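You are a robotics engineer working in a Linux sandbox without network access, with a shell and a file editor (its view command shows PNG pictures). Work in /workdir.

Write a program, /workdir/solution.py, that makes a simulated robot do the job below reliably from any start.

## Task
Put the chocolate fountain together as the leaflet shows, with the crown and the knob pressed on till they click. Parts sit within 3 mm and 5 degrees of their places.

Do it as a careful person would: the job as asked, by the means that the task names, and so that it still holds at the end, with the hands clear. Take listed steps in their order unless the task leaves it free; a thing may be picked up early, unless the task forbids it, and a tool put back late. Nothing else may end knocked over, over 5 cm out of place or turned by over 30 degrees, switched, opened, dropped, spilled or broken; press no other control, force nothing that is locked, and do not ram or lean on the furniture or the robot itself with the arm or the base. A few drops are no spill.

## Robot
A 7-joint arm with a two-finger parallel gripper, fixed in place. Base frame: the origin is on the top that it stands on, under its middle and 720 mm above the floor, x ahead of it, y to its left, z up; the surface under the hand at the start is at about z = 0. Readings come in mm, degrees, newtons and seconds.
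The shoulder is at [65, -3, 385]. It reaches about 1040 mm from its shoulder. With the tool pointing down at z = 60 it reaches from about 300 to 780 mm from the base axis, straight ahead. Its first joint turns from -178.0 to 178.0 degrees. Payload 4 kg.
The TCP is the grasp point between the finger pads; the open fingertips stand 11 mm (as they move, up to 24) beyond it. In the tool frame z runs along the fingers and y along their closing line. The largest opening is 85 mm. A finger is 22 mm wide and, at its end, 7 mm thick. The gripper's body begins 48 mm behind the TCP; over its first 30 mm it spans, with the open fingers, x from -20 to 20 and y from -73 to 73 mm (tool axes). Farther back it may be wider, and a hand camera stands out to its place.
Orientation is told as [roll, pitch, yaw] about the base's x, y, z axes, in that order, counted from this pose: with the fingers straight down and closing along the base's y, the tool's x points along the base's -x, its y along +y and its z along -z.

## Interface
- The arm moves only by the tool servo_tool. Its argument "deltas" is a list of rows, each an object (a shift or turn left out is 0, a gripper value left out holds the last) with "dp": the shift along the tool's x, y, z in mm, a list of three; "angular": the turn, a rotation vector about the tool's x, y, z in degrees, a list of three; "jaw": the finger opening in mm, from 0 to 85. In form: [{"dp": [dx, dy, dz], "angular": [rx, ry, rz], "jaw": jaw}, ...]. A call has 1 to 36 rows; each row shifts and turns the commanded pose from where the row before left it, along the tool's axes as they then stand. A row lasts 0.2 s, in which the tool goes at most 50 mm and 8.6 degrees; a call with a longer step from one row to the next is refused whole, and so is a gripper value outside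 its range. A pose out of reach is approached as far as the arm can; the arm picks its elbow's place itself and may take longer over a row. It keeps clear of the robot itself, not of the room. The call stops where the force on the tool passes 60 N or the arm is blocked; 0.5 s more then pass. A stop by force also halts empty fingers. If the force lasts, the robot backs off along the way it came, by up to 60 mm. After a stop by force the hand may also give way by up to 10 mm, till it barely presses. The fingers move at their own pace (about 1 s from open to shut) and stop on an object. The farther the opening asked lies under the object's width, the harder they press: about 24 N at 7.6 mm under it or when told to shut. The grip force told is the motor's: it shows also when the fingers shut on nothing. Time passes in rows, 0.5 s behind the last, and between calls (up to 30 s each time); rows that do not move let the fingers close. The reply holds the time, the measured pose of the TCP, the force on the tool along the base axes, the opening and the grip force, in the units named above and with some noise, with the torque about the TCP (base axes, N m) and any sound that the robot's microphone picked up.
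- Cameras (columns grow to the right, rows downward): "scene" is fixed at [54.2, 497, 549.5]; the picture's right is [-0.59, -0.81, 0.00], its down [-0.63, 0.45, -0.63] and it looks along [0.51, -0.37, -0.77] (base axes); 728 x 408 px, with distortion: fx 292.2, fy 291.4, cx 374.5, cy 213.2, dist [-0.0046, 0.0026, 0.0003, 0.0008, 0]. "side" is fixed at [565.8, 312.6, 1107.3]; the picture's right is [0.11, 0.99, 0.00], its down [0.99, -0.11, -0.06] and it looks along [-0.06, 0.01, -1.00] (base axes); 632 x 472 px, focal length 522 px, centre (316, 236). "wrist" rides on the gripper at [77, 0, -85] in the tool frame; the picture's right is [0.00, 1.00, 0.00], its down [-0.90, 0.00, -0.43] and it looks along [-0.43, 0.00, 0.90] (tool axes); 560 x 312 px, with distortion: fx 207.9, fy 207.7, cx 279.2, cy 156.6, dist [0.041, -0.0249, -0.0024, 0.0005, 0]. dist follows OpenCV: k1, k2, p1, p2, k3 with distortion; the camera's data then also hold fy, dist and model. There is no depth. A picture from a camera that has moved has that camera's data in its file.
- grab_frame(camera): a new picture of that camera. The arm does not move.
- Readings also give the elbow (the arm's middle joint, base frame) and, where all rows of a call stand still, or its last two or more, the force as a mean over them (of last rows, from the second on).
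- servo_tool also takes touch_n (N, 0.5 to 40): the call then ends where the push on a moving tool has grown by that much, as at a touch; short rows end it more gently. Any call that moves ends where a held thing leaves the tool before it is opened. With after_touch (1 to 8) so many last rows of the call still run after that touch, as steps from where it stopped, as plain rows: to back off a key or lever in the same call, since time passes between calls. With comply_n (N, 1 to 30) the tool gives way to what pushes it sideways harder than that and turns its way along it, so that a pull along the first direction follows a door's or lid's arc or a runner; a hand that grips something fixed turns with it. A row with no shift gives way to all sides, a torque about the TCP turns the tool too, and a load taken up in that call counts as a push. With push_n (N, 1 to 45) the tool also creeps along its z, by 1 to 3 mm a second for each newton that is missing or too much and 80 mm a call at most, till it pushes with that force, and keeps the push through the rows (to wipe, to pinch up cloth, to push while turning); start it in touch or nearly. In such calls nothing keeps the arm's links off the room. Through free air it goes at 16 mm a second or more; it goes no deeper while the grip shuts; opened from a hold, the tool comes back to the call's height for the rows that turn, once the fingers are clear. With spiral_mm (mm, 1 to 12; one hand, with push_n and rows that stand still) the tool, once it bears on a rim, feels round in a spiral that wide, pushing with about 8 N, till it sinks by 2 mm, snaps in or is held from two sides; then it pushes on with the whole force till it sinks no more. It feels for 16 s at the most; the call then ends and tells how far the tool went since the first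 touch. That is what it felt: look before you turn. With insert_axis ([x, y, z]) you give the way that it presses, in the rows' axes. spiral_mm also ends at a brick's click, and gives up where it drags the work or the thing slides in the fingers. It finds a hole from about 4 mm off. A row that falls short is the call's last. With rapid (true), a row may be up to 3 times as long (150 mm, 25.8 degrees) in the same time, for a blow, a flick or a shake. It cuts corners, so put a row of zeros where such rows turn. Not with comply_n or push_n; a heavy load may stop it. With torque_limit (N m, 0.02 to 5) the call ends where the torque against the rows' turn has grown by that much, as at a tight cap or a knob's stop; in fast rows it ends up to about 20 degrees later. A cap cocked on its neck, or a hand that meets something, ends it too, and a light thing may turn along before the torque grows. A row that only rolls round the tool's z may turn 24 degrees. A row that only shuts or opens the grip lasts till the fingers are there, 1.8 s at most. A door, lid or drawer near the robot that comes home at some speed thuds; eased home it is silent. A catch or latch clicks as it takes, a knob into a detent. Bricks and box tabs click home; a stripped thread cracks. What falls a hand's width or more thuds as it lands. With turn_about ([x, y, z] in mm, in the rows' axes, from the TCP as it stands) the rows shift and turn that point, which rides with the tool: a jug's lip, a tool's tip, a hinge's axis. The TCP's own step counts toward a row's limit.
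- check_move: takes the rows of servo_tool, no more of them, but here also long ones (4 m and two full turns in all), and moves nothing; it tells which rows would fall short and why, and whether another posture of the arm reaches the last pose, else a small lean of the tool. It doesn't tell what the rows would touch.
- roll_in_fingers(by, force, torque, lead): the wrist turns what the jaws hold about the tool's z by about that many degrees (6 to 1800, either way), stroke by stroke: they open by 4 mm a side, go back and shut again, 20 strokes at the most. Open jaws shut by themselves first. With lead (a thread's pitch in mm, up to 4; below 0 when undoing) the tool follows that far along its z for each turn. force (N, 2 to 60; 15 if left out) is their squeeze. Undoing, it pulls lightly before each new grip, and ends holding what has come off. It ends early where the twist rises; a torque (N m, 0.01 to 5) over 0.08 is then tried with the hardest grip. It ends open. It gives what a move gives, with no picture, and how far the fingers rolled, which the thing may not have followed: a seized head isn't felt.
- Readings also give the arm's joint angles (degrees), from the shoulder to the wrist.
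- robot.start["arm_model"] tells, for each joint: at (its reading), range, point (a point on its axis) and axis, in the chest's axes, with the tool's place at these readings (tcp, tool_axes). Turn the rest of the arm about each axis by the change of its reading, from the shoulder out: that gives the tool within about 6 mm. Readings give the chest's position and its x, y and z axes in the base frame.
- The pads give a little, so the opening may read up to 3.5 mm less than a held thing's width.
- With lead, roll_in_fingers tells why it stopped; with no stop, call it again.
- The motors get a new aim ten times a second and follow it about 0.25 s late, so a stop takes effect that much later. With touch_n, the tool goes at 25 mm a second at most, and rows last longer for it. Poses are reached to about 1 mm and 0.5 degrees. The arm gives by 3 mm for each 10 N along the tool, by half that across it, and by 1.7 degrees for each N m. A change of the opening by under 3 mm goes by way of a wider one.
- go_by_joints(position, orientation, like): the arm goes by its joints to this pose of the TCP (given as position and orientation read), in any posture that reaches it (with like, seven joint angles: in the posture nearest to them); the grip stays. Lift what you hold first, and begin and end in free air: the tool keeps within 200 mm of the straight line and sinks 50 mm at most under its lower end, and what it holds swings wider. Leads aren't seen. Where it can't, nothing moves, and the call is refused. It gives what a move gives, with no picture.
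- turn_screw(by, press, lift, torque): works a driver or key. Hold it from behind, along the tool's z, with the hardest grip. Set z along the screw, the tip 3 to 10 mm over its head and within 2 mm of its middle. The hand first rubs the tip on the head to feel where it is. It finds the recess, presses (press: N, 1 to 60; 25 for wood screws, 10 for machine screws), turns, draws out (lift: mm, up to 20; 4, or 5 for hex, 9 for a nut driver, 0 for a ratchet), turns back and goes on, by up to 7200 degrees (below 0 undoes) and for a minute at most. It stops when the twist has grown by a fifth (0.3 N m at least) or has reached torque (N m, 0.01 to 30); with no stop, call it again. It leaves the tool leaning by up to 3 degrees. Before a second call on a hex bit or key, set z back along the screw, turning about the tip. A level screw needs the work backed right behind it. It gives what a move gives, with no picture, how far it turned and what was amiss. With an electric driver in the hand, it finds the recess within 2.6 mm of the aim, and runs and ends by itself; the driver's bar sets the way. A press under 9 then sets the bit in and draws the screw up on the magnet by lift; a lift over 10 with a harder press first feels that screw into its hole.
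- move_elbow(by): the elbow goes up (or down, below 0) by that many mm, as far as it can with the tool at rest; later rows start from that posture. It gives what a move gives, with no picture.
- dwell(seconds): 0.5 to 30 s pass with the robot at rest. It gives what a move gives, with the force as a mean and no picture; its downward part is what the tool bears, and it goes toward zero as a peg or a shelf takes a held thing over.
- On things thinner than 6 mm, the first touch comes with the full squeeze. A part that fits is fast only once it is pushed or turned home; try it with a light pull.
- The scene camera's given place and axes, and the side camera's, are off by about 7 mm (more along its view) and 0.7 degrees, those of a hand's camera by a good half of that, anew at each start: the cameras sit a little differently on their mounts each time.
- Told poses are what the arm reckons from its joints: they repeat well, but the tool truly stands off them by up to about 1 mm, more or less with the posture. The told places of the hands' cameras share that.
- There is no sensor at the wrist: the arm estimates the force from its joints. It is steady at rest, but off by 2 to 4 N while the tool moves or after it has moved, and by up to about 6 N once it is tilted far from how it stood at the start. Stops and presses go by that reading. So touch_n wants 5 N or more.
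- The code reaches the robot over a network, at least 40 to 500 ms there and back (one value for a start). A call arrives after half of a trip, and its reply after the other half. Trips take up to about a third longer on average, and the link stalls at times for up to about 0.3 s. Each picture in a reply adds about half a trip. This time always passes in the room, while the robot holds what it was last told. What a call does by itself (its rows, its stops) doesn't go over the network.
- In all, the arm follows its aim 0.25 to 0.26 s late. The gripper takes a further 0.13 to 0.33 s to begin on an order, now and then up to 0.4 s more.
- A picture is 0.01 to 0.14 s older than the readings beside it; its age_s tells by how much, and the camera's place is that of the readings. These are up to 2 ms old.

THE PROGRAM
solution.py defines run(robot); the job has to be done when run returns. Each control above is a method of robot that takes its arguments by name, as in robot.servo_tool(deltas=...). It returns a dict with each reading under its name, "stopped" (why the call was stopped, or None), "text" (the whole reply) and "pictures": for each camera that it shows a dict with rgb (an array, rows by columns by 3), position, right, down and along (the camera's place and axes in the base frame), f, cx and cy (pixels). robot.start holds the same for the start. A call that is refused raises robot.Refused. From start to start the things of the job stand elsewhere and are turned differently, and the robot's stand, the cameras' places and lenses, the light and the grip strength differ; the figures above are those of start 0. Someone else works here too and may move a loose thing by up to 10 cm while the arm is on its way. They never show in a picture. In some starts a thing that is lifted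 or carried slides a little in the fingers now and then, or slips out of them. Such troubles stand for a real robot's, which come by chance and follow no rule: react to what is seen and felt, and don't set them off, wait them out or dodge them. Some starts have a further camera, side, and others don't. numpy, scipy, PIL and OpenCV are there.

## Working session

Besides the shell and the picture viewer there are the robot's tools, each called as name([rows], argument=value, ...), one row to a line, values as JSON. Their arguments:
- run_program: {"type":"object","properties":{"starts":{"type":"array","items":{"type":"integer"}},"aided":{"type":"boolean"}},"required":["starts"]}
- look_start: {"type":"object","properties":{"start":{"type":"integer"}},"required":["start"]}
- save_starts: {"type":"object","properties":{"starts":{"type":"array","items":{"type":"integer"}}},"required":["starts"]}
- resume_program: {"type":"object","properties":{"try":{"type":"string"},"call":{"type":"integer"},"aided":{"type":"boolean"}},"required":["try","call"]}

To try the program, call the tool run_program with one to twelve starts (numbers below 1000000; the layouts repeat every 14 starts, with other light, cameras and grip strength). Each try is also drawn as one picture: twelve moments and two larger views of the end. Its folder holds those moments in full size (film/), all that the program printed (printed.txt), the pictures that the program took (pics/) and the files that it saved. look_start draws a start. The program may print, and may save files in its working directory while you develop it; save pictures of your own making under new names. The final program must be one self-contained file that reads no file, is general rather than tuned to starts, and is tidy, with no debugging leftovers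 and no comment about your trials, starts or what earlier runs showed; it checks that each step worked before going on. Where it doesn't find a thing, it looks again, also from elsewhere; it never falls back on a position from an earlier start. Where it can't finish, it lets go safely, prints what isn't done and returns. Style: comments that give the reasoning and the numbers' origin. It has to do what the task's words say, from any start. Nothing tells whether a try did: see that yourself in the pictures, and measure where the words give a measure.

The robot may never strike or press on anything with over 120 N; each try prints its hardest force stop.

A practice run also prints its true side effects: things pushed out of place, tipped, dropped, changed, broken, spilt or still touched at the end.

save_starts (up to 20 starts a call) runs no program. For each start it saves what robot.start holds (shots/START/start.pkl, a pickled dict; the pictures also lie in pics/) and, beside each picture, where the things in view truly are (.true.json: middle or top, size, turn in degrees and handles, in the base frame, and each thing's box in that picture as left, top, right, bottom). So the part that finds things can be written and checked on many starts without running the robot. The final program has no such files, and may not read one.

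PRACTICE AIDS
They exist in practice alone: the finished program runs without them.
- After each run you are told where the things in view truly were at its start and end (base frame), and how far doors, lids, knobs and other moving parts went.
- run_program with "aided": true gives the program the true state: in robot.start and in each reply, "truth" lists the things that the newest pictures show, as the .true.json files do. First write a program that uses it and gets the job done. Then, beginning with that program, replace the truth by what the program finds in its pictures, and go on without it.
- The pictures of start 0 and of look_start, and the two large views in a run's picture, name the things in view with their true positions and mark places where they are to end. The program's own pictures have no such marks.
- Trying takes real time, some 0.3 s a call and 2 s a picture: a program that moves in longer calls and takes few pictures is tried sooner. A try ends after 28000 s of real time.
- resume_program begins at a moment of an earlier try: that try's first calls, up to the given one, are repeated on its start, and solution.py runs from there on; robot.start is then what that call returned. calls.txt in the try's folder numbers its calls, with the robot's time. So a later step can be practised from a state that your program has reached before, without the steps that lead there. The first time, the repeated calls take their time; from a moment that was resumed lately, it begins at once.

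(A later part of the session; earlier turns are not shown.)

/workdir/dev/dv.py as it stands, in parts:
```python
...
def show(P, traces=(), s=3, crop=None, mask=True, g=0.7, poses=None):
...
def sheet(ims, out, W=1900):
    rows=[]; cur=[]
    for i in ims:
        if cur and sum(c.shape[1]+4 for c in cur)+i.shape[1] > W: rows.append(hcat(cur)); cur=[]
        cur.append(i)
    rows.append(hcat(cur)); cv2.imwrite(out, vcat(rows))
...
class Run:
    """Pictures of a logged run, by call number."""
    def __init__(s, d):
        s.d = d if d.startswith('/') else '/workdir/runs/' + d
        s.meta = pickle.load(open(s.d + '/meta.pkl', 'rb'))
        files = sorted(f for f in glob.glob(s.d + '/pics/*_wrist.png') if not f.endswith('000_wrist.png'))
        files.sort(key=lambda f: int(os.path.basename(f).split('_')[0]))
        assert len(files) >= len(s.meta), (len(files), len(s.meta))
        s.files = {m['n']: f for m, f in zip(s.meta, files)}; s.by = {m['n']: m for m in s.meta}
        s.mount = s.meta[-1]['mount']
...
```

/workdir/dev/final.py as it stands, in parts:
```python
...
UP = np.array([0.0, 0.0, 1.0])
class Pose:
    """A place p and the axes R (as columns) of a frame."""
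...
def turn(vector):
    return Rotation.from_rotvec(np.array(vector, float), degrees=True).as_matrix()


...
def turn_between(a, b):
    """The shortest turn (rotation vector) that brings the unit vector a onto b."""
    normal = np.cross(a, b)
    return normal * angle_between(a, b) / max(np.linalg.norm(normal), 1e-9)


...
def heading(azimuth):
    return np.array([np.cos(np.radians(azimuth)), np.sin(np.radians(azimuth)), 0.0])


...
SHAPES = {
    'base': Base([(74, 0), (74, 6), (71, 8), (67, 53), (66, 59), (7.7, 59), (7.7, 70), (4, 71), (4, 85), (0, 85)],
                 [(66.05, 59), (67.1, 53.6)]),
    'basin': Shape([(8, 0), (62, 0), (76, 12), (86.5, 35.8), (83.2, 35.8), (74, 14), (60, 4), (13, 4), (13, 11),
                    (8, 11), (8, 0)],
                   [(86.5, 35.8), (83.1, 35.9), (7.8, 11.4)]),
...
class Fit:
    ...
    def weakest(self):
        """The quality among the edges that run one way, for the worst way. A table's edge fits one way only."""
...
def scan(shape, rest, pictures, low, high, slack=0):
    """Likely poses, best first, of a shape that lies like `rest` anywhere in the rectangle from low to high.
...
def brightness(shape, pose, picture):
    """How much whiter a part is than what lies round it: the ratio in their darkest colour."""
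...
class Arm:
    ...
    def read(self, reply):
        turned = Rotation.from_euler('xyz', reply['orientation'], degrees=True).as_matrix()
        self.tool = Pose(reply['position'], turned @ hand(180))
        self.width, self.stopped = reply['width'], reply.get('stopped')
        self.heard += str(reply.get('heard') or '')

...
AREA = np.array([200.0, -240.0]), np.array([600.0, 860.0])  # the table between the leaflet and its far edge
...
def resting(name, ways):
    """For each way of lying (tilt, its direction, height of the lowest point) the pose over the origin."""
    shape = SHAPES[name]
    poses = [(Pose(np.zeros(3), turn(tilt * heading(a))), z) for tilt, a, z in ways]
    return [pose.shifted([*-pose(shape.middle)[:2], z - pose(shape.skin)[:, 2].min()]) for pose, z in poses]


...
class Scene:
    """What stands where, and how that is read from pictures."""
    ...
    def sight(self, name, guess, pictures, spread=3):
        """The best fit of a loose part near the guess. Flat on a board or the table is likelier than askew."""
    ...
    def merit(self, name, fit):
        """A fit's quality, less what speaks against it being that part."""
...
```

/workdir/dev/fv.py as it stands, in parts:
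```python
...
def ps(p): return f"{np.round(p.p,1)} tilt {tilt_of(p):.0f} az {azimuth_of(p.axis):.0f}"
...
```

```bash
cd /workdir; for s in 110 112 113 114 116; do echo == $s; grep -E "CANDIDATES|PICKED|TROUBLE" runs/030_start$s/log.txt | cut -c1-260 | head -22; done; ls -l --time-style=full-iso runs/030_start11*/log.txt
```

```text
== 110
TROUBLE knocked
CANDIDATES tower ['0.60 [511.9 -42.1 7.8] tilt[0.0 0.0]', '0.36 [522.8 -52.1 8.6] tilt[-3.8 3.5]', '0.24 [656.1 65.6 31.3] tilt[-56.3 9.3]']  TRUE[512.0 -42.0] z[9.0, 174.0] yaw5.0 tilt0
CANDIDATES tower ['0.68 [512.0 -42.1 7.7] tilt[0.0 0.0]', '0.33 [479.5 -47.7 10.7] tilt[11.9 1.9]', '0.32 [534.6 -50.3 10.4] tilt[-8.1 2.9]']  TRUE[512.0 -42.0] z[9.0, 174.0] yaw5.0 tilt0
PICKED tower True [512.0 -42.1 7.7] tilt[0.0 0.0]  TRUE[512.0 -42.0] z[9.0, 174.0] yaw5.0 tilt0
TROUBLE the auger has been knocked over
CANDIDATES auger []  TRUE[407.0 198.0] z[0.0, 25.0] yaw9.0 tilt90
PICKED auger False [411.4 397.2 71.3] tilt[0.0 0.0]  TRUE[407.0 198.0] z[0.0, 25.0] yaw9.0 tilt90
CANDIDATES auger ['0.45 [489.8 210.5 11.9] tilt[-56.6 -8.6]', '0.32 [198.0 161.6 5.5] tilt[56.3 10.2]', '0.23 [403.1 614.8 8.0] tilt[0.0 0.0]']  TRUE[407.0 198.0] z[0.0, 25.0] yaw9.0 tilt90
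CANDIDATES auger ['0.31 [326.8 179.0 14.6] tilt[56.1 11.7]', '0.28 [413.6 393.6 72.6] tilt[16.8 6.6]', '0.24 [421.2 208.6 32.2] tilt[2.3 0.8]']  TRUE[407.0 198.0] z[0.0, 25.0] yaw9.0 tilt90
CANDIDATES auger []  TRUE[407.0 198.0] z[0.0, 25.0] yaw9.0 tilt90
CANDIDATES auger ['0.33 [411.2 397.6 74.1] tilt[17.6 17.4]']  TRUE[407.0 198.0] z[0.0, 25.0] yaw9.0 tilt90
PICKED auger False [411.4 397.2 71.3] tilt[0.0 0.0]  TRUE[407.0 198.0] z[0.0, 25.0] yaw9.0 tilt90
CANDIDATES auger ['0.45 [489.7 211.7 13.3] tilt[-56.6 -9.0]', '0.36 [326.5 184.6 8.4] tilt[56.5 9.4]', '0.26 [609.5 -132.7 9.1] tilt[-13.5 10.6]']  TRUE[407.0 198.0] z[0.0, 25.0] yaw9.0 tilt90
CANDIDATES auger ['0.26 [414.1 397.1 72.1] tilt[11.6 0.1]']  TRUE[407.0 198.0] z[0.0, 25.0] yaw9.0 tilt90
CANDIDATES auger ['0.31 [326.8 178.7 15.0] tilt[56.1 11.7]', '0.25 [413.8 397.3 71.4] tilt[11.5 0.0]']  TRUE[407.0 198.0] z[0.0, 25.0] yaw9.0 tilt90
CANDIDATES auger []  TRUE[407.0 198.0] z[0.0, 25.0] yaw9.0 tilt90
PICKED auger False [411.4 397.2 71.3] tilt[0.0 0.0]  TRUE[407.0 198.0] z[0.0, 25.0] yaw9.0 tilt90
TROUBLE the auger is nowhere to be seen
CANDIDATES auger ['0.23 [411.4 397.4 71.0] tilt[0.6 -12.2]', '0.22 [447.8 314.2 14.3] tilt[0.1 32.1]']  TRUE[407.0 198.0] z[0.0, 25.0] yaw9.0 tilt90
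CANDIDATES auger ['0.26 [413.1 394.3 74.5] tilt[6.2 17.9]']  TRUE[407.0 198.0] z[0.0, 25.0] yaw9.0 tilt90
CANDIDATES auger ['0.24 [416.4 398.2 71.6] tilt[-17.9 -1.3]']  TRUE[407.0 198.0] z[0.0, 25.0] yaw9.0 tilt90
PICKED auger False [411.4 397.2 71.3] tilt[0.0 0.0]  TRUE[407.0 198.0] z[0.0, 25.0] yaw9.0 tilt90
== 112
TROUBLE the small tier slipped out of the fingers
CANDIDATES small tier ['0.64 [489.8 582.6 8.0] tilt[0.0 0.0]', '0.27 [476.5 694.6 68.7] tilt[-0.7 -1.3]', '0.25 [491.3 682.6 69.4] tilt[0.6 -1.0]']  TRUE[490.0 583.0] z[9.0, 34.0] yaw-4.0 tilt0
CANDIDATES small tier ['0.65 [490.3 582.7 8.3] tilt[0.0 0.0]', '0.32 [490.7 582.3 46.8] tilt[-1.3 1.2]', '0.24 [482.3 591.4 28.4] tilt[-33.3 5.3]']  TRUE[490.0 583.0] z[9.0, 34.0] yaw-4.0 tilt0
PICKED small tier True [490.3 582.7 8.3] tilt[0.0 0.0]  TRUE[490.0 583.0] z[9.0, 34.0] yaw-4.0 tilt0
TROUBLE dropped basin
CANDIDATES crown ['0.33 [435.5 331.5 22.7] tilt[-54.4 8.9]', '0.26 [459.0 329.3 24.5] tilt[55.0 -8.7]']  TRUE[357.0 298.0] z[56.0, 123.0] yaw-265.0 tilt88
CANDIDATES crown ['0.33 [435.4 329.2 17.5] tilt[-55.6 9.5]', '0.31 [441.3 348.4 20.9] tilt[-54.5 -8.2]', '0.30 [405.1 332.4 25.5] tilt[55.5 11.8]']  TRUE[357.0 298.0] z[56.0, 123.0] yaw-265.0 tilt88
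CANDIDATES crown ['0.29 [478.3 306.1 23.8] tilt[-54.4 5.9]', '0.24 [469.2 329.1 21.5] tilt[-53.9 -10.0]']  TRUE[357.0 298.0] z[56.0, 123.0] yaw-265.0 tilt88
PICKED crown False [381.3 290.7 8.0] tilt[0.0 0.0]  TRUE[357.0 298.0] z[56.0, 123.0] yaw-265.0 tilt88
CANDIDATES crown ['0.31 [323.3 710.4 31.7] tilt[32.4 5.0]', '0.29 [346.0 573.6 8.0] tilt[0.0 0.0]', '0.28 [249.0 280.4 20.8] tilt[-37.3 -1.5]']  TRUE[357.0 298.0] z[56.0, 123.0] yaw-265.0 tilt88
CANDIDATES crown ['0.29 [323.8 711.7 31.2] tilt[34.2 -1.3]']  TRUE[357.0 298.0] z[56.0, 123.0] yaw-265.0 tilt88
CANDIDATES crown ['0.23 [343.7 580.2 32.5] tilt[-52.5 -13.3]', '0.23 [346.3 573.8 8.7] tilt[0.0 0.0]', '0.23 [353.6 568.9 30.5] tilt[12.1 -54.0]']  TRUE[357.0 298.0] z[56.0, 123.0] yaw-265.0 tilt88
CANDIDATES crown []  TRUE[357.0 298.0] z[56.0, 123.0] yaw-265.0 tilt88
PICKED crown False [381.3 290.7 8.0] tilt[0.0 0.0]  TRUE[357.0 298.0] z[56.0, 123.0] yaw-265.0 tilt88
CANDIDATES crown ['0.30 [471.5 717.2 45.0] tilt[7.8 5.0]', '0.28 [322.5 714.2 28.2] tilt[27.8 -20.7]', '0.28 [346.2 573.9 8.4] tilt[0.0 0.0]']  TRUE[357.0 298.0] z[56.0, 123.0] yaw-265.0 tilt88
CANDIDATES crown ['0.33 [472.5 719.5 45.7] tilt[9.3 -5.9]', '0.30 [470.9 727.2 26.6] tilt[10.6 -12.5]']  TRUE[357.0 298.0] z[56.0, 123.0] yaw-265.0 tilt88
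CANDIDATES crown ['0.30 [323.9 712.8 29.1] tilt[27.7 -19.5]']  TRUE[357.0 298.0] z[56.0, 123.0] yaw-265.0 tilt88
CANDIDATES crown ['0.27 [354.3 582.4 26.3] tilt[13.6 -8.7]', '0.25 [354.0 567.6 29.9] tilt[12.9 -53.5]', '0.23 [346.2 573.8 8.5] tilt[0.0 0.0]']  TRUE[357.0 298.0] z[56.0, 123.0] yaw-265.0 tilt88
PICKED crown False [381.3 290.7 8.0] tilt[0.0 0.0]  TRUE[357.0 298.0] z[56.0, 123.0] yaw-265.0 tilt88
TROUBLE the crown is nowhere to be seen
CANDIDATES crown ['0.39 [436.7 331.8 24.7] tilt[-54.2 9.0]']  TRUE[357.0 298.0] z[56.0, 123.0] yaw-265.0 tilt88
CANDIDATES crown ['0.28 [403.7 316.7 22.3] tilt[55.4 5.7]', '0.26 [436.9 333.9 22.8] tilt[-56.2 7.7]', '0.25 [400.7 349.6 22.7] tilt[48.1 27.5]']  TRUE[357.0 298.0] z[56.0, 123.0] yaw-265.0 tilt88
== 113
TROUBLE knocked
CANDIDATES tower ['0.59 [382.5 378.1 63.5] tilt[0.1 0.0]', '0.33 [310.8 305.3 44.2] tilt[19.6 19.6]', '0.27 [447.8 523.7 30.5] tilt[-3.6 -57.1]']  TRUE[383.0 378.0] z[64.0, 229.0] yaw54.0 tilt0
CANDIDATES tower ['0.57 [382.7 378.1 63.1] tilt[0.1 0.1]', '0.28 [374.2 367.3 8.1] tilt[0.0 0.0]', '0.24 [377.9 380.0 8.0] tilt[0.0 0.0]']  TRUE[383.0 378.0] z[64.0, 229.0] yaw54.0 tilt0
PICKED tower True [382.7 378.1 63.1] tilt[0.1 0.1]  TRUE[383.0 378.0] z[64.0, 229.0] yaw54.0 tilt0
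TROUBLE dropped open
CANDIDATES smallest tier ['0.60 [335.6 264.0 -0.8] tilt[0.0 0.0]']  TRUE[335.0 263.0] z[0.0, 25.0] yaw-186.0 tilt0
CANDIDATES smallest tier ['0.58 [334.6 263.7 -0.9] tilt[0.0 0.0]', '0.28 [333.3 266.2 17.9] tilt[12.2 -11.4]', '0.23 [333.7 264.6 37.0] tilt[2.9 -3.2]']  TRUE[335.0 263.0] z[0.0, 25.0] yaw-186.0 tilt0
PICKED smallest tier True [334.6 263.7 -0.9] tilt[0.0 0.0]  TRUE[335.0 263.0] z[0.0, 25.0] yaw-186.0 tilt0
TROUBLE dropped basin
CANDIDATES crown ['0.41 [451.4 321.5 26.0] tilt[-48.1 28.5]', '0.34 [379.2 323.0 64.3] tilt[6.0 3.6]', '0.27 [458.8 342.9 22.2] tilt[-53.1 14.1]']  TRUE[383.0 323.0] z[56.0, 110.0] yaw50.0 tilt25
CANDIDATES crown ['0.30 [469.8 318.9 28.1] tilt[-28.8 -48.5]']  TRUE[383.0 323.0] z[56.0, 110.0] yaw50.0 tilt25
CANDIDATES crown ['0.37 [382.8 323.1 64.4] tilt[-0.7 9.3]']  TRUE[383.0 323.0] z[56.0, 110.0] yaw50.0 tilt25
CANDIDATES crown ['0.29 [478.6 346.6 18.5] tilt[-53.3 11.8]', '0.26 [456.2 364.8 20.9] tilt[-1.5 -32.3]']  TRUE[383.0 323.0] z[56.0, 110.0] yaw50.0 tilt25
PICKED crown False [384.7 323.6 8.0] tilt[0.0 0.0]  TRUE[383.0 323.0] z[56.0, 110.0] yaw50.0 tilt25
CANDIDATES crown ['0.35 [461.1 349.9 23.4] tilt[-47.4 27.5]', '0.28 [344.8 601.2 8.0] tilt[0.0 0.0]', '0.27 [384.0 378.4 218.2] tilt[1.9 -0.3]']  TRUE[383.0 323.0] z[56.0, 110.0] yaw50.0 tilt25
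CANDIDATES crown ['0.24 [456.3 352.7 21.4] tilt[45.9 -30.2]']  TRUE[383.0 323.0] z[56.0, 110.0] yaw50.0 tilt25
CANDIDATES crown []  TRUE[383.0 323.0] z[56.0, 110.0] yaw50.0 tilt25
CANDIDATES crown ['0.31 [382.2 378.6 215.6] tilt[3.6 1.3]']  TRUE[383.0 323.0] z[56.0, 110.0] yaw50.0 tilt25
PICKED crown False [384.7 323.6 8.0] tilt[0.0 0.0]  TRUE[383.0 323.0] z[56.0, 110.0] yaw50.0 tilt25
CANDIDATES crown ['0.32 [450.1 329.0 23.6] tilt[-48.1 27.5]', '0.31 [383.0 379.1 215.9] tilt[0.5 -0.4]', '0.28 [460.3 347.0 23.2] tilt[-48.0 28.4]']  TRUE[383.0 323.0] z[56.0, 110.0] yaw50.0 tilt25
CANDIDATES crown ['0.24 [453.8 356.5 14.7] tilt[11.3 -12.9]', '0.24 [463.3 344.4 25.5] tilt[-49.9 27.4]']  TRUE[383.0 323.0] z[56.0, 110.0] yaw50.0 tilt25
CANDIDATES crown ['0.31 [382.3 378.3 214.5] tilt[1.8 2.2]']  TRUE[383.0 323.0] z[56.0, 110.0] yaw50.0 tilt25
== 114
TROUBLE the basin slipped out of the fingers
CANDIDATES basin ['0.69 [367.8 54.5 8.1] tilt[0.0 0.0]', '0.30 [381.3 65.8 43.2] tilt[24.2 -16.4]', '0.26 [393.0 61.0 54.4] tilt[-4.6 18.2]']  TRUE[368.0 54.0] z[9.0, 45.0] yaw1.0 tilt0
CANDIDATES basin ['0.70 [367.8 54.5 8.1] tilt[0.0 0.0]', '0.25 [388.2 59.8 28.6] tilt[-2.8 8.3]', '0.24 [373.0 64.0 18.8] tilt[-7.5 10.9]']  TRUE[368.0 54.0] z[9.0, 45.0] yaw1.0 tilt0
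PICKED basin True [367.8 54.5 8.1] tilt[0.0 0.0]  TRUE[368.0 54.0] z[9.0, 45.0] yaw1.0 tilt0
TROUBLE the basin slipped out of the fingers
CANDIDATES basin ['0.67 [368.9 54.7 7.7] tilt[0.0 0.0]', '0.32 [379.8 62.5 33.8] tilt[16.6 -17.1]', '0.26 [392.2 61.2 52.0] tilt[-4.5 17.3]']  TRUE[369.0 54.0] z[9.0, 45.0] yaw0.0 tilt0
CANDIDATES basin ['0.71 [368.7 54.7 8.1] tilt[0.0 0.0]', '0.25 [388.8 59.9 28.3] tilt[-2.7 8.0]', '0.23 [376.4 66.1 22.3] tilt[-8.4 10.4]']  TRUE[369.0 54.0] z[9.0, 45.0] yaw0.0 tilt0
PICKED basin True [368.7 54.7 8.1] tilt[0.0 0.0]  TRUE[369.0 54.0] z[9.0, 45.0] yaw0.0 tilt0
TROUBLE knocked
CANDIDATES tower ['0.63 [517.2 -33.4 7.8] tilt[0.0 0.0]', '0.23 [505.1 -32.5 20.2] tilt[17.2 -1.1]']  TRUE[518.0 -34.0] z[9.0, 174.0] yaw4.0 tilt0
CANDIDATES tower ['0.65 [517.2 -33.5 8.1] tilt[0.0 0.0]', '0.33 [541.0 -38.3 10.7] tilt[-8.9 1.7]']  TRUE[518.0 -34.0] z[9.0, 174.0] yaw4.0 tilt0
PICKED tower True [517.2 -33.5 8.1] tilt[0.0 0.0]  TRUE[518.0 -34.0] z[9.0, 174.0] yaw4.0 tilt0
TROUBLE the auger has been knocked over
CANDIDATES auger ['0.64 [391.7 356.3 79.6] tilt[49.2 -22.3]', '0.33 [386.4 337.4 6.5] tilt[50.0 -27.9]', '0.30 [431.0 304.2 9.5] tilt[49.0 -29.6]']  TRUE[463.0 323.0] z[69.0, 148.0] yaw-24.0 tilt70
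CANDIDATES auger ['0.59 [392.3 356.4 79.6] tilt[49.1 -22.3]']  TRUE[463.0 323.0] z[69.0, 148.0] yaw-24.0 tilt70
PICKED auger True [392.3 356.4 79.6] tilt[49.1 -22.3]  TRUE[463.0 323.0] z[69.0, 148.0] yaw-24.0 tilt70
TROUBLE the auger had to be picked up first
CANDIDATES auger ['0.73 [367.9 54.8 8.0] tilt[0.0 0.0]', '0.24 [320.1 53.5 14.0] tilt[16.5 0.5]']  TRUE[368.0 54.0] z[9.0, 175.0] yaw77.0 tilt0
CANDIDATES auger ['0.71 [368.0 54.7 8.0] tilt[0.0 0.0]', '0.30 [385.3 355.5 71.1] tilt[0.9 0.3]', '0.29 [407.4 85.5 16.5] tilt[-13.6 -10.8]']  TRUE[368.0 54.0] z[9.0, 175.0] yaw77.0 tilt0
PICKED auger True [368.0 54.7 8.0] tilt[0.0 0.0]  TRUE[368.0 54.0] z[9.0, 175.0] yaw77.0 tilt0
CANDIDATES tower ['0.64 [517.3 -33.3 7.9] tilt[0.0 0.0]']  TRUE[518.0 -34.0] z[9.0, 174.0] yaw4.0 tilt0
CANDIDATES tower ['0.65 [517.5 -33.4 8.2] tilt[0.0 0.0]', '0.30 [488.5 -47.6 11.3] tilt[10.7 5.2]']  TRUE[518.0 -34.0] z[9.0, 174.0] yaw4.0 tilt0
== 116
TROUBLE dropped open
CANDIDATES small tier ['0.66 [258.7 111.7 7.6] tilt[-12.5 -1.3]', '0.28 [273.8 109.1 28.9] tilt[-7.7 -17.1]', '0.25 [271.5 121.2 22.4] tilt[-3.7 19.3]']  TRUE[257.0 111.0] z[-4.0, 47.0] yaw-43.0 tilt12
CANDIDATES small tier ['0.75 [258.4 111.1 7.3] tilt[-11.9 -1.1]', '0.32 [269.4 114.2 26.2] tilt[-9.6 -15.7]', '0.22 [281.6 124.1 35.4] tilt[37.8 -7.8]']  TRUE[257.0 111.0] z[-4.0, 47.0] yaw-43.0 tilt12
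PICKED small tier True [258.4 111.1 7.3] tilt[-11.9 -1.1]  TRUE[257.0 111.0] z[-4.0, 47.0] yaw-43.0 tilt12
TROUBLE dropped basin
CANDIDATES crown ['0.32 [419.5 481.4 22.0] tilt[0.6 56.2]', '0.32 [331.7 480.1 19.8] tilt[2.3 52.9]']  TRUE[331.0 359.0] z[57.0, 125.0] yaw65.0 tilt139
CANDIDATES crown ['0.23 [427.1 473.6 10.9] tilt[-18.0 -37.8]', '0.23 [404.6 483.3 13.0] tilt[-9.5 -40.9]']  TRUE[331.0 359.0] z[57.0, 125.0] yaw65.0 tilt139
CANDIDATES crown []  TRUE[331.0 359.0] z[57.0, 125.0] yaw65.0 tilt139
PICKED crown False [333.9 353.8 8.0] tilt[0.0 0.0]  TRUE[331.0 359.0] z[57.0, 125.0] yaw65.0 tilt139
CANDIDATES crown ['0.32 [462.1 348.6 25.7] tilt[-48.0 26.4]', '0.31 [335.7 581.9 8.0] tilt[0.0 0.0]', '0.29 [346.2 594.1 26.0] tilt[-7.7 -17.2]']  TRUE[331.0 359.0] z[57.0, 125.0] yaw65.0 tilt139
CANDIDATES crown ['0.26 [440.9 356.2 28.2] tilt[50.1 -25.8]']  TRUE[331.0 359.0] z[57.0, 125.0] yaw65.0 tilt139
CANDIDATES crown ['0.26 [331.0 576.6 29.2] tilt[-27.0 -20.0]', '0.26 [341.2 589.2 24.9] tilt[18.1 -3.9]', '0.25 [336.0 582.0 8.9] tilt[0.0 0.0]']  TRUE[331.0 359.0] z[57.0, 125.0] yaw65.0 tilt139
CANDIDATES crown ['0.29 [343.4 585.5 27.1] tilt[-6.2 -17.3]', '0.27 [339.0 581.6 11.8] tilt[-11.3 1.8]']  TRUE[331.0 359.0] z[57.0, 125.0] yaw65.0 tilt139
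PICKED crown False [333.9 353.8 8.0] tilt[0.0 0.0]  TRUE[331.0 359.0] z[57.0, 125.0] yaw65.0 tilt139
CANDIDATES crown ['0.39 [452.0 330.4 24.7] tilt[-48.9 27.1]', '0.39 [461.9 347.3 26.1] tilt[-48.7 27.3]', '0.30 [335.2 583.0 8.2] tilt[0.0 0.0]']  TRUE[331.0 359.0] z[57.0, 125.0] yaw65.0 tilt139
CANDIDATES crown ['0.25 [443.1 363.0 22.1] tilt[48.7 -26.5]']  TRUE[331.0 359.0] z[57.0, 125.0] yaw65.0 tilt139
CANDIDATES crown ['0.26 [437.6 363.4 26.0] tilt[48.8 -25.9]', '0.23 [460.7 353.9 18.3] tilt[32.1 46.8]']  TRUE[331.0 359.0] z[57.0, 125.0] yaw65.0 tilt139
CANDIDATES crown ['0.27 [335.9 582.0 9.1] tilt[0.0 0.0]', '0.24 [340.2 567.4 26.0] tilt[-9.2 -33.3]', '0.24 [329.3 585.8 35.7] tilt[-37.6 2.1]']  TRUE[331.0 359.0] z[57.0, 125.0] yaw65.0 tilt139
PICKED crown False [333.9 353.8 8.0] tilt[0.0 0.0]  TRUE[331.0 359.0] z[57.0, 125.0] yaw65.0 tilt139
TROUBLE the crown is nowhere to be seen
CANDIDATES crown ['0.29 [391.8 475.1 18.1] tilt[-3.6 -55.5]', '0.29 [328.8 479.8 20.2] tilt[2.6 53.0]', '0.24 [412.7 481.5 19.8] tilt[0.7 56.2]']  TRUE[331.0 359.0] z[57.0, 125.0] yaw65.0 tilt139
CANDIDATES crown ['0.26 [405.2 481.5 22.5] tilt[-11.5 -52.1]']  TRUE[331.0 359.0] z[57.0, 125.0] yaw65.0 tilt139
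-rw-r--r-- 1 agent agent 118859 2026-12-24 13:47:07.630813745 +0000 runs/030_start110/log.txt
-rw-r--r-- 1 agent agent  70474 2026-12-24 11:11:34.645325139 +0000 runs/030_start111/log.txt
-rw-r--r-- 1 agent agent 151485 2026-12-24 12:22:05.571488495 +0000 runs/030_start112/log.txt
-rw-r--r-- 1 agent agent 114914 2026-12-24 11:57:26.069456674 +0000 runs/030_start113/log.txt
-rw-r--r-- 1 agent agent 107086 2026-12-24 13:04:06.885647938 +0000 runs/030_start114/log.txt
-rw-r--r-- 1 agent agent  68949 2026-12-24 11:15:31.957336484 +0000 runs/030_start115/log.txt
-rw-r--r-- 1 agent agent 125075 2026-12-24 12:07:53.857486686 +0000 runs/030_start116/log.txt
-rw-r--r-- 1 agent agent  93496 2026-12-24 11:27:52.257371874 +0000 runs/030_start117/log.txt
```

```bash
cd /workdir; grep -nE "HEARD|STOPPED|TROUBLE|PICKED|FETCH crown" runs/030_start116/log.txt | cut -c1-230 | tail -42; echo; awk '/#5(2[6-9]|3[0-9]|4[0-6]) /' runs/030_start116/log.txt | cut -c1-200 | head -30
```

```text
370:TROUBLE dropped basin
402:PICKED crown False [333.9 353.8 8.0] tilt[0.0 0.0]  TRUE[331.0 359.0] z[57.0, 125.0] yaw65.0 tilt139
443:PICKED crown False [333.9 353.8 8.0] tilt[0.0 0.0]  TRUE[331.0 359.0] z[57.0, 125.0] yaw65.0 tilt139
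484:PICKED crown False [333.9 353.8 8.0] tilt[0.0 0.0]  TRUE[331.0 359.0] z[57.0, 125.0] yaw65.0 tilt139
485:TROUBLE the crown is nowhere to be seen
526:PICKED crown False [333.9 353.8 8.0] tilt[0.0 0.0]  TRUE[331.0 359.0] z[57.0, 125.0] yaw65.0 tilt139
549:PICKED crown False [333.9 353.8 8.0] tilt[0.0 0.0]  TRUE[331.0 359.0] z[57.0, 125.0] yaw65.0 tilt139
590:PICKED crown False [333.9 353.8 8.0] tilt[0.0 0.0]  TRUE[331.0 359.0] z[57.0, 125.0] yaw65.0 tilt139
591:TROUBLE the crown is nowhere to be seen
632:PICKED crown False [333.9 353.8 8.0] tilt[0.0 0.0]  TRUE[331.0 359.0] z[57.0, 125.0] yaw65.0 tilt139
655:PICKED crown False [333.9 353.8 8.0] tilt[0.0 0.0]  TRUE[331.0 359.0] z[57.0, 125.0] yaw65.0 tilt139
696:PICKED crown True [466.0 321.6 25.9] tilt[-47.9 27.5]  TRUE[331.0 359.0] z[57.0, 125.0] yaw65.0 tilt139
697:FETCH crown
738:PICKED crown True [464.8 345.4 26.4] tilt[-49.5 27.6]  TRUE[331.0 358.0] z[57.0, 125.0] yaw68.0 tilt139
744:      STOPPED stopped in row 3: the held thing left the tool; the commanded pose is now the measured one
747:TROUBLE the hand met something on its way to the crown
789:PICKED crown True [457.2 369.3 18.4] tilt[-31.4 -46.8]  TRUE[376.0 330.0] z[72.0, 112.0] yaw-243.0 tilt163
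790:FETCH crown
792:TROUBLE the crown is out of reach
815:PICKED crown False [457.2 369.3 18.4] tilt[-31.4 -46.8]  TRUE[377.0 330.0] z[73.0, 113.0] yaw-243.0 tilt162
838:PICKED crown False [457.2 369.3 18.4] tilt[-31.4 -46.8]  TRUE[376.0 330.0] z[72.0, 112.0] yaw-244.0 tilt163
879:PICKED crown False [457.2 369.3 18.4] tilt[-31.4 -46.8]  TRUE[376.0 330.0] z[72.0, 112.0] yaw-244.0 tilt163
880:TROUBLE the crown is nowhere to be seen
912:PICKED crown False [457.2 369.3 18.4] tilt[-31.4 -46.8]  TRUE[376.0 330.0] z[72.0, 112.0] yaw-244.0 tilt163
935:PICKED crown False [457.2 369.3 18.4] tilt[-31.4 -46.8]  TRUE[376.0 330.0] z[72.0, 112.0] yaw-244.0 tilt163
967:PICKED crown False [457.2 369.3 18.4] tilt[-31.4 -46.8]  TRUE[376.0 330.0] z[72.0, 112.0] yaw-244.0 tilt163
968:TROUBLE the crown is nowhere to be seen
983:PICKED crown False [457.2 369.3 18.4] tilt[-31.4 -46.8]  TRUE[376.0 330.0] z[72.0, 112.0] yaw-244.0 tilt163
1023:PICKED crown False [457.2 369.3 18.4] tilt[-31.4 -46.8]  TRUE[376.0 330.0] z[72.0, 112.0] yaw-244.0 tilt163
1055:PICKED crown False [457.2 369.3 18.4] tilt[-31.4 -46.8]  TRUE[376.0 330.0] z[72.0, 112.0] yaw-244.0 tilt163
1056:TROUBLE the crown is nowhere to be seen
1074:      HEARD thud
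1076:      HEARD thud
1081:PICKED crown False [457.2 369.3 18.4] tilt[-31.4 -46.8]  TRUE[384.0 333.0] z[70.0, 123.0] yaw-241.0 tilt155
1113:PICKED crown False [457.2 369.3 18.4] tilt[-31.4 -46.8]  TRUE[389.0 334.0] z[71.0, 123.0] yaw-244.0 tilt155
1145:PICKED crown False [457.2 369.3 18.4] tilt[-31.4 -46.8]  TRUE[389.0 334.0] z[71.0, 123.0] yaw-244.0 tilt155
1146:TROUBLE the crown is nowhere to be seen
1162:PICKED base False None  TRUE[384.0 378.5] z[0.0, 85.0] yaw-29.0 tilt0
1178:PICKED base False None  TRUE[384.0 378.5] z[0.0, 85.0] yaw-29.0 tilt0
1194:PICKED base False None  TRUE[384.0 378.5] z[0.0, 85.0] yaw-29.0 tilt0
1195:TROUBLE the base is nowhere to be seen
1196:TROUBLE the crown could not be fitted

  #527 t1350 step[0.0 0.0 147.8] {'pace': 48} p[506.1 354.7 277.7] err[-0.4 0.3 -0.3] [0.2 -0.3 0.4] F[-2 1 -1] w85.1  [10 50 -34 67 1 72 96]
  #528 t1355 step[-15.2 -9.2 0.3] {'pace': 48, 'jaw': 85} p[491.4 345.6 277.6] err[0.5 0.1 -0.4] [-0.3 -0.3 -0.2] F[-2 -0 0] w85.1  
  #529 t1362 step[-0.5 -0.1 -142.8] {'touch': 10} p[490.6 344.9 135.2] err[-0.3 -0.6 0.4] [-0.0 0.1 0.0] F[-2 -1 0] w85.1  [48 50 16 83 -17 49 -56]
  #530 LOOK
  #531 t1364 step[0.0 0.0 142.8] {'pace': 48} p[490.9 345.3 278.2] err[0.3 0.4 0.2] [0.0 -0.1 -0.0] F[-1 -0 -1] w85.1  [49 39 19 75 -13 68 -59]
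  #532 t1365 step[-45.0 -77.8 -0.2] {'pace': 48, 'jaw': 85} p[445.5 267.8 277.8] err[-0.4 0.3 -0.2] [0.0 0.0 -0.0] F[-2 0 0] w85.1  
  #533 t1372 step[0.4 -0.3 -143.0] {'touch': 10} p[446.3 267.0 134.9] err[0.4 -0.5 0.1] [-0.0 0.1 0.0] F[-3 -0 -0] w85.1  [44 43 14 102 -16 38 -50]
  #534 LOOK
  #535 t1379 step[0.0 0.0 265.1] {} p[446.5 268.0 400.2] err[0.2 1.0 0.2] [-0.0 -0.1 0.1] F[-2 -0 -1] w85.1  [48 23 21 79 -8 79 -57]
  #538 t1386 step[65.8 44.4 -141.2] {'pace': 48, 'jaw': 85} p[465.8 344.8 278.6] err[0.2 -0.1 0.6] [0.1 0.2 0.1] F[-4 -0 -0] w85.1  [9 62 -35 54 -9 93 119]
  #539 t1388 step[-0.2 0.1 -187.6] {'jaw': 71} p[469.8 341.3 95.1] err[4.2 -3.6 4.1] [-0.8 0.2 0.2] F[0 -5 10] w73.7  [9 77 -32 55 -4 80 126]
  #540 LOOK
  #541 t1390 step[-3.9 3.0 -41.9] {'pace': 10, 'touch': 10} p[466.6 344.3 85.1] err[0.7 0.0 31.9] [-0.5 0.2 0.2] F[-2 -0 1] w73.0 stopped in row 3: the held thing left the tool; the commande 
  #542 t1390 step[0.1 0.3 30.0] {} p[465.3 346.1 114.9] err[-1.4 1.5 -0.2] [0.0 -0.1 0.0] F[-3 -0 0] w71.1  
  #543 t1393 step[0.0 0.0 285.1] {} p[468.9 351.6 399.9] err[3.6 5.5 -0.1] [0.1 -0.0 -0.1] F[-3 0 -0] w71.1  [12 57 -38 40 -10 108 109]
  #545 t1402 step[4.7 67.3 -140.4] {'pace': 48, 'jaw': 85} p[405.0 367.5 279.5] err[0.1 0.2 0.2] [-0.3 -0.2 0.0] F[-1 -0 1] w85.1  [55 33 13 86 -8 62 -70]
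  #546 LOOK
```

```bash
cd /workdir; grep -n -B14 -m3 "CANDIDATES auger" runs/030_start110/log.txt | grep -E "LOOK|CAND" | cut -c1-150; cat > dev/t27.py <<'E'
exec(open('/workdir/dev/dv.py').read())
R=Run('030_start110'); ns=[n for n in R.by if 130<n<175]; print(ns)
ims=[show(R[n],s=1.5 if False else 1,mask=False) for n in ns[-8:]]
sheet(ims,'v/a.png',1700)
E
python3 dev/t27.py
```

```text
240-  #130 LOOK
243-LOOK_FOR auger
245-  #132 LOOK
247-  #134 LOOK
249-  #136 LOOK
250:CANDIDATES auger []  TRUE[407.0 198.0] z[0.0, 25.0] yaw9.0 tilt90
253-  #138 LOOK
255-  #140 LOOK
257-  #142 LOOK
259-  #144 LOOK
261-  #146 LOOK
263-  #148 LOOK
264:CANDIDATES auger ['0.45 [489.8 210.5 11.9] tilt[-56.6 -8.6]', '0.32 [198.0 161.6 5.5] tilt[56.3 10.2]', '0.23 [403.1 614.8 8.0] tilt[0.0 0.0]']  T
267-  #152 LOOK
271-  #156 LOOK
272:CANDIDATES auger ['0.31 [326.8 179.0 14.6] tilt[56.1 11.7]', '0.28 [413.6 393.6 72.6] tilt[16.8 6.6]', '0.24 [421.2 208.6 32.2] tilt[2.3 0.8]']  TTraceback (most recent call last):
  File "/workdir/dev/t27.py", line 2, in <module>
    R=Run('030_start110'); ns=[n for n in R.by if 130<n<175]; print(ns)
  File "<string>", line 54, in __init__
AssertionError: (313, 314)
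```

```bash
cd /workdir; sed -n 1056,1080p runs/030_start116/log.txt | cut -c1-220; sed -i 's/        assert len(files) >= len(s.meta), (len(files), len(s.meta))/        pass/' dev/dv.py; ls runs/030_start110/pics | wc -l; cat > dev/t27.py <<'E'
exec(open('/workdir/dev/dv.py').read())
R=Run('030_start110'); ns=[132,134,136,140,152,156]
for n in ns: print(n, np.round(R[n].camera.p), np.round(R[n].tool.p))
ims=[show(R[n],s=1,mask=False) for n in ns]
sheet(ims,'v/a.png',1700)
E
python3 dev/t27.py
```

```text
TROUBLE the crown is nowhere to be seen
  #816 t2197 step[0.0 0.0 283.9] {} p[370.5 676.6 400.2] err[0.3 -0.9 0.2] [-0.1 0.0 0.0] F[-0 0 -2] w85.1  [62 46 -6 44 2 65 5]
INSPECT
  #818 t2202 step[6.0 68.7 -140.6] {'pace': 48, 'jaw': 85} p[406.4 368.7 279.1] err[0.0 0.3 -0.2] [-0.3 0.3 -0.4] F[-0 1 0] w85.1  [54 33 13 85 -8 63 -70]
  #819 LOOK
      fit basin [819] q0.34 n157 sh0.80 [384.9 380.7 59.3] tilt[0.0 0.0] d[0.1 -0.1 0.0] TRUE[384.0 379.0] z[46.0, 139.0] yaw15.0 tilt14
      fit base [819] q0.42 n60 sh0.32 [384.8 380.7 -0.7] tilt[0.0 0.0] d[-0.0 -0.0 -0.0] yaw-30.2 TRUE[384.0 378.5] z[0.0, 85.0] yaw-29.0 tilt0
LOOK_FOR crown
  #820 t2206 step[155.3 -52.3 -1.1] {'pace': 48, 'jaw': 85} p[561.5 316.1 278.4] err[-0.2 -0.3 0.4] [-0.2 0.1 0.3] F[-2 1 0] w85.1  [27 38 -7 78 3 55 10]
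  #821 LOOK
  #822 t2207 step[-74.9 80.7 -0.4] {'pace': 48, 'jaw': 85} p[486.0 397.3 277.7] err[-0.6 0.5 -0.3] [0.1 -0.0 0.1] F[-3 -1 -0] w85.1  [39 36 -6 81 4 53 -3]
  #823 LOOK
  #824 t2209 step[-74.5 79.9 0.3] {'pace': 48, 'jaw': 85} p[411.4 477.0 277.7] err[-0.1 -0.2 -0.3] [0.2 0.1 0.2] F[-1 -2 1] w85.1  [52 38 -5 78 6 54 -15]
  #825 LOOK
CANDIDATES crown ['0.24 [436.8 348.6 22.4] tilt[54.5 8.9]']  TRUE[376.0 330.0] z[72.0, 112.0] yaw-244.0 tilt163
  #827 t2224 step[23.1 -180.2 0.3] {'pace': 48, 'jaw': 85} p[435.3 296.3 279.1] err[0.8 -0.5 1.1] [-0.0 -0.3 -0.2] F[-3 0 -1] w85.1  [-3 42 -44 88 4 62 94]
  #828 t2230 step[-0.8 0.5 -151.1] {'touch': 10} p[436.7 296.3 128.7] err[2.2 -0.5 0.7] [-0.1 -0.2 -0.5] F[1 -1 5] w85.9  [0 56 -38 95 10 43 96]
  #829 LOOK
      HEARD thud
  #830 t2232 step[0.0 0.0 149.3] {'pace': 48} p[434.5 296.6 276.8] err[-2.2 0.3 -1.2] [-0.2 0.3 0.3] F[-2 1 -2] w85.1  [-3 43 -45 88 4 62 93]
      HEARD thud
  #831 t2234 step[69.0 58.0 1.2] {'pace': 48, 'jaw': 85} p[503.5 355.5 277.1] err[0.0 0.9 -0.9] [-0.2 0.2 0.2] F[-4 -0 -0] w85.1  
  #832 t2240 step[-0.0 -0.9 -149.1] {'touch': 10} p[504.3 354.1 131.7] err[0.8 -0.5 3.7] [-0.2 -0.1 0.2] F[-4 -1 5] w85.5  [7 63 -38 74 11 55 95]
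  #833 LOOK
CANDIDATES crown []  TRUE[384.0 333.0] z[70.0, 123.0] yaw-241.0 tilt155
634
132 [561. 400. 374.] [520. 355. 278.]
134 [479. 474. 374.] [438. 428. 279.]
136 [397. 546. 373.] [355. 500. 277.]
140 [504. 201. 374.] [459. 159. 279.]
152 [483. 293. 247.] [416. 255. 163.]
156 [529. 215. 247.] [461. 178. 163.]
```

View /workdir/v/a.png

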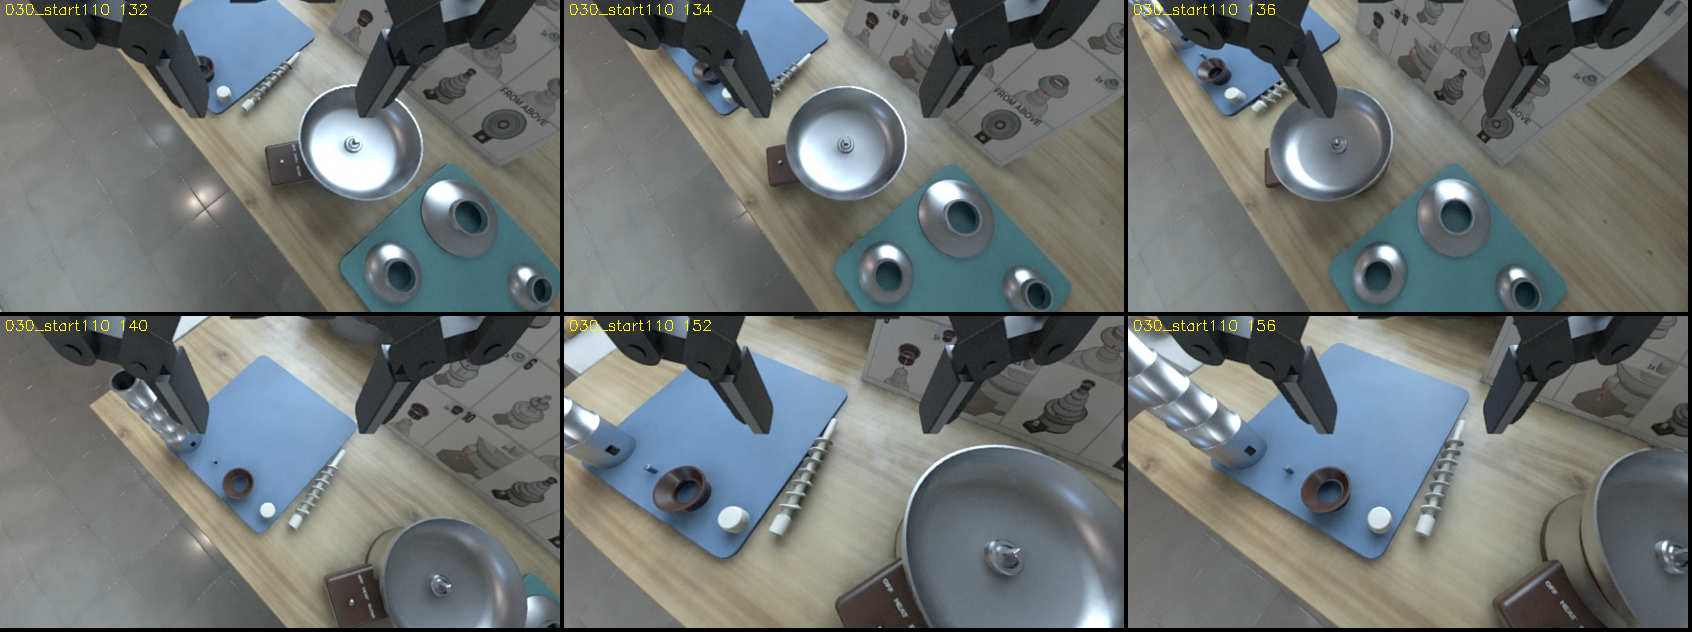

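```bash
cd /workdir; cat > dev/t27.py <<'E'
exec(open('/workdir/dev/fv.py').read())
R=Run('030_start110')
def scene_of(P):
    sc=Scene(); m=P.m; sc.base=Pose(*m['base']); sc.built=m['built']; sc.loose={n:Pose(*p) for n,p in m['loose'].items()}; return sc
sc=scene_of(R[152]); sh=SHAPES['auger']
g=Pose([489.8,210.5,11.9],turn(turn_between(UP,heading(188.7))))
ims=[]
for ns in ((132,),(140,),(152,),(156,),(152,156)):
    pics=[R[n] for n in ns]; f=sc.sight('auger',g,pics)
    print(ns,round(f.quality,2),round(f.weakest(),2),[round(brightness(sh,f.pose,p),2) for p in pics],sc.merit('auger',f),ps(f.pose))
    ims.append(show(pics[0],f.traces[:1],s=4,crop='auto'))
sheet(ims,'v/a.png')
import cProfile
pics=[R[n] for n in (138,140,142,144,146,148)]
t=time.time(); r=scan(sh,resting('auger',[(90,10,3)])[0],[pics[1]],*AREA,slack=1); print('scan one',time.time()-t)
E
python3 dev/t27.py
```

```text
(132,) 0.43 0.21 [np.float32(1.04)] 0.0 [490.6 211.   11.7] tilt 90 az -170
(140,) 0.49 0.38 [np.float32(1.3)] 0.49356576370100685 [489.9 210.7  10.6] tilt 90 az -171
(152,) 0.46 0.31 [np.float32(1.29)] 0.0 [489.3 210.4  11.3] tilt 89 az -170
(156,) 0.37 0.25 [np.float32(1.01)] 0.0 [489.7 209.7  10.2] tilt 90 az -171
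(152, 156) 0.41 0.29 [np.float32(1.27), np.float32(1.08)] 0.0 [489.4 210.6  11.5] tilt 89 az -170
scan one 0.308896541595459
```

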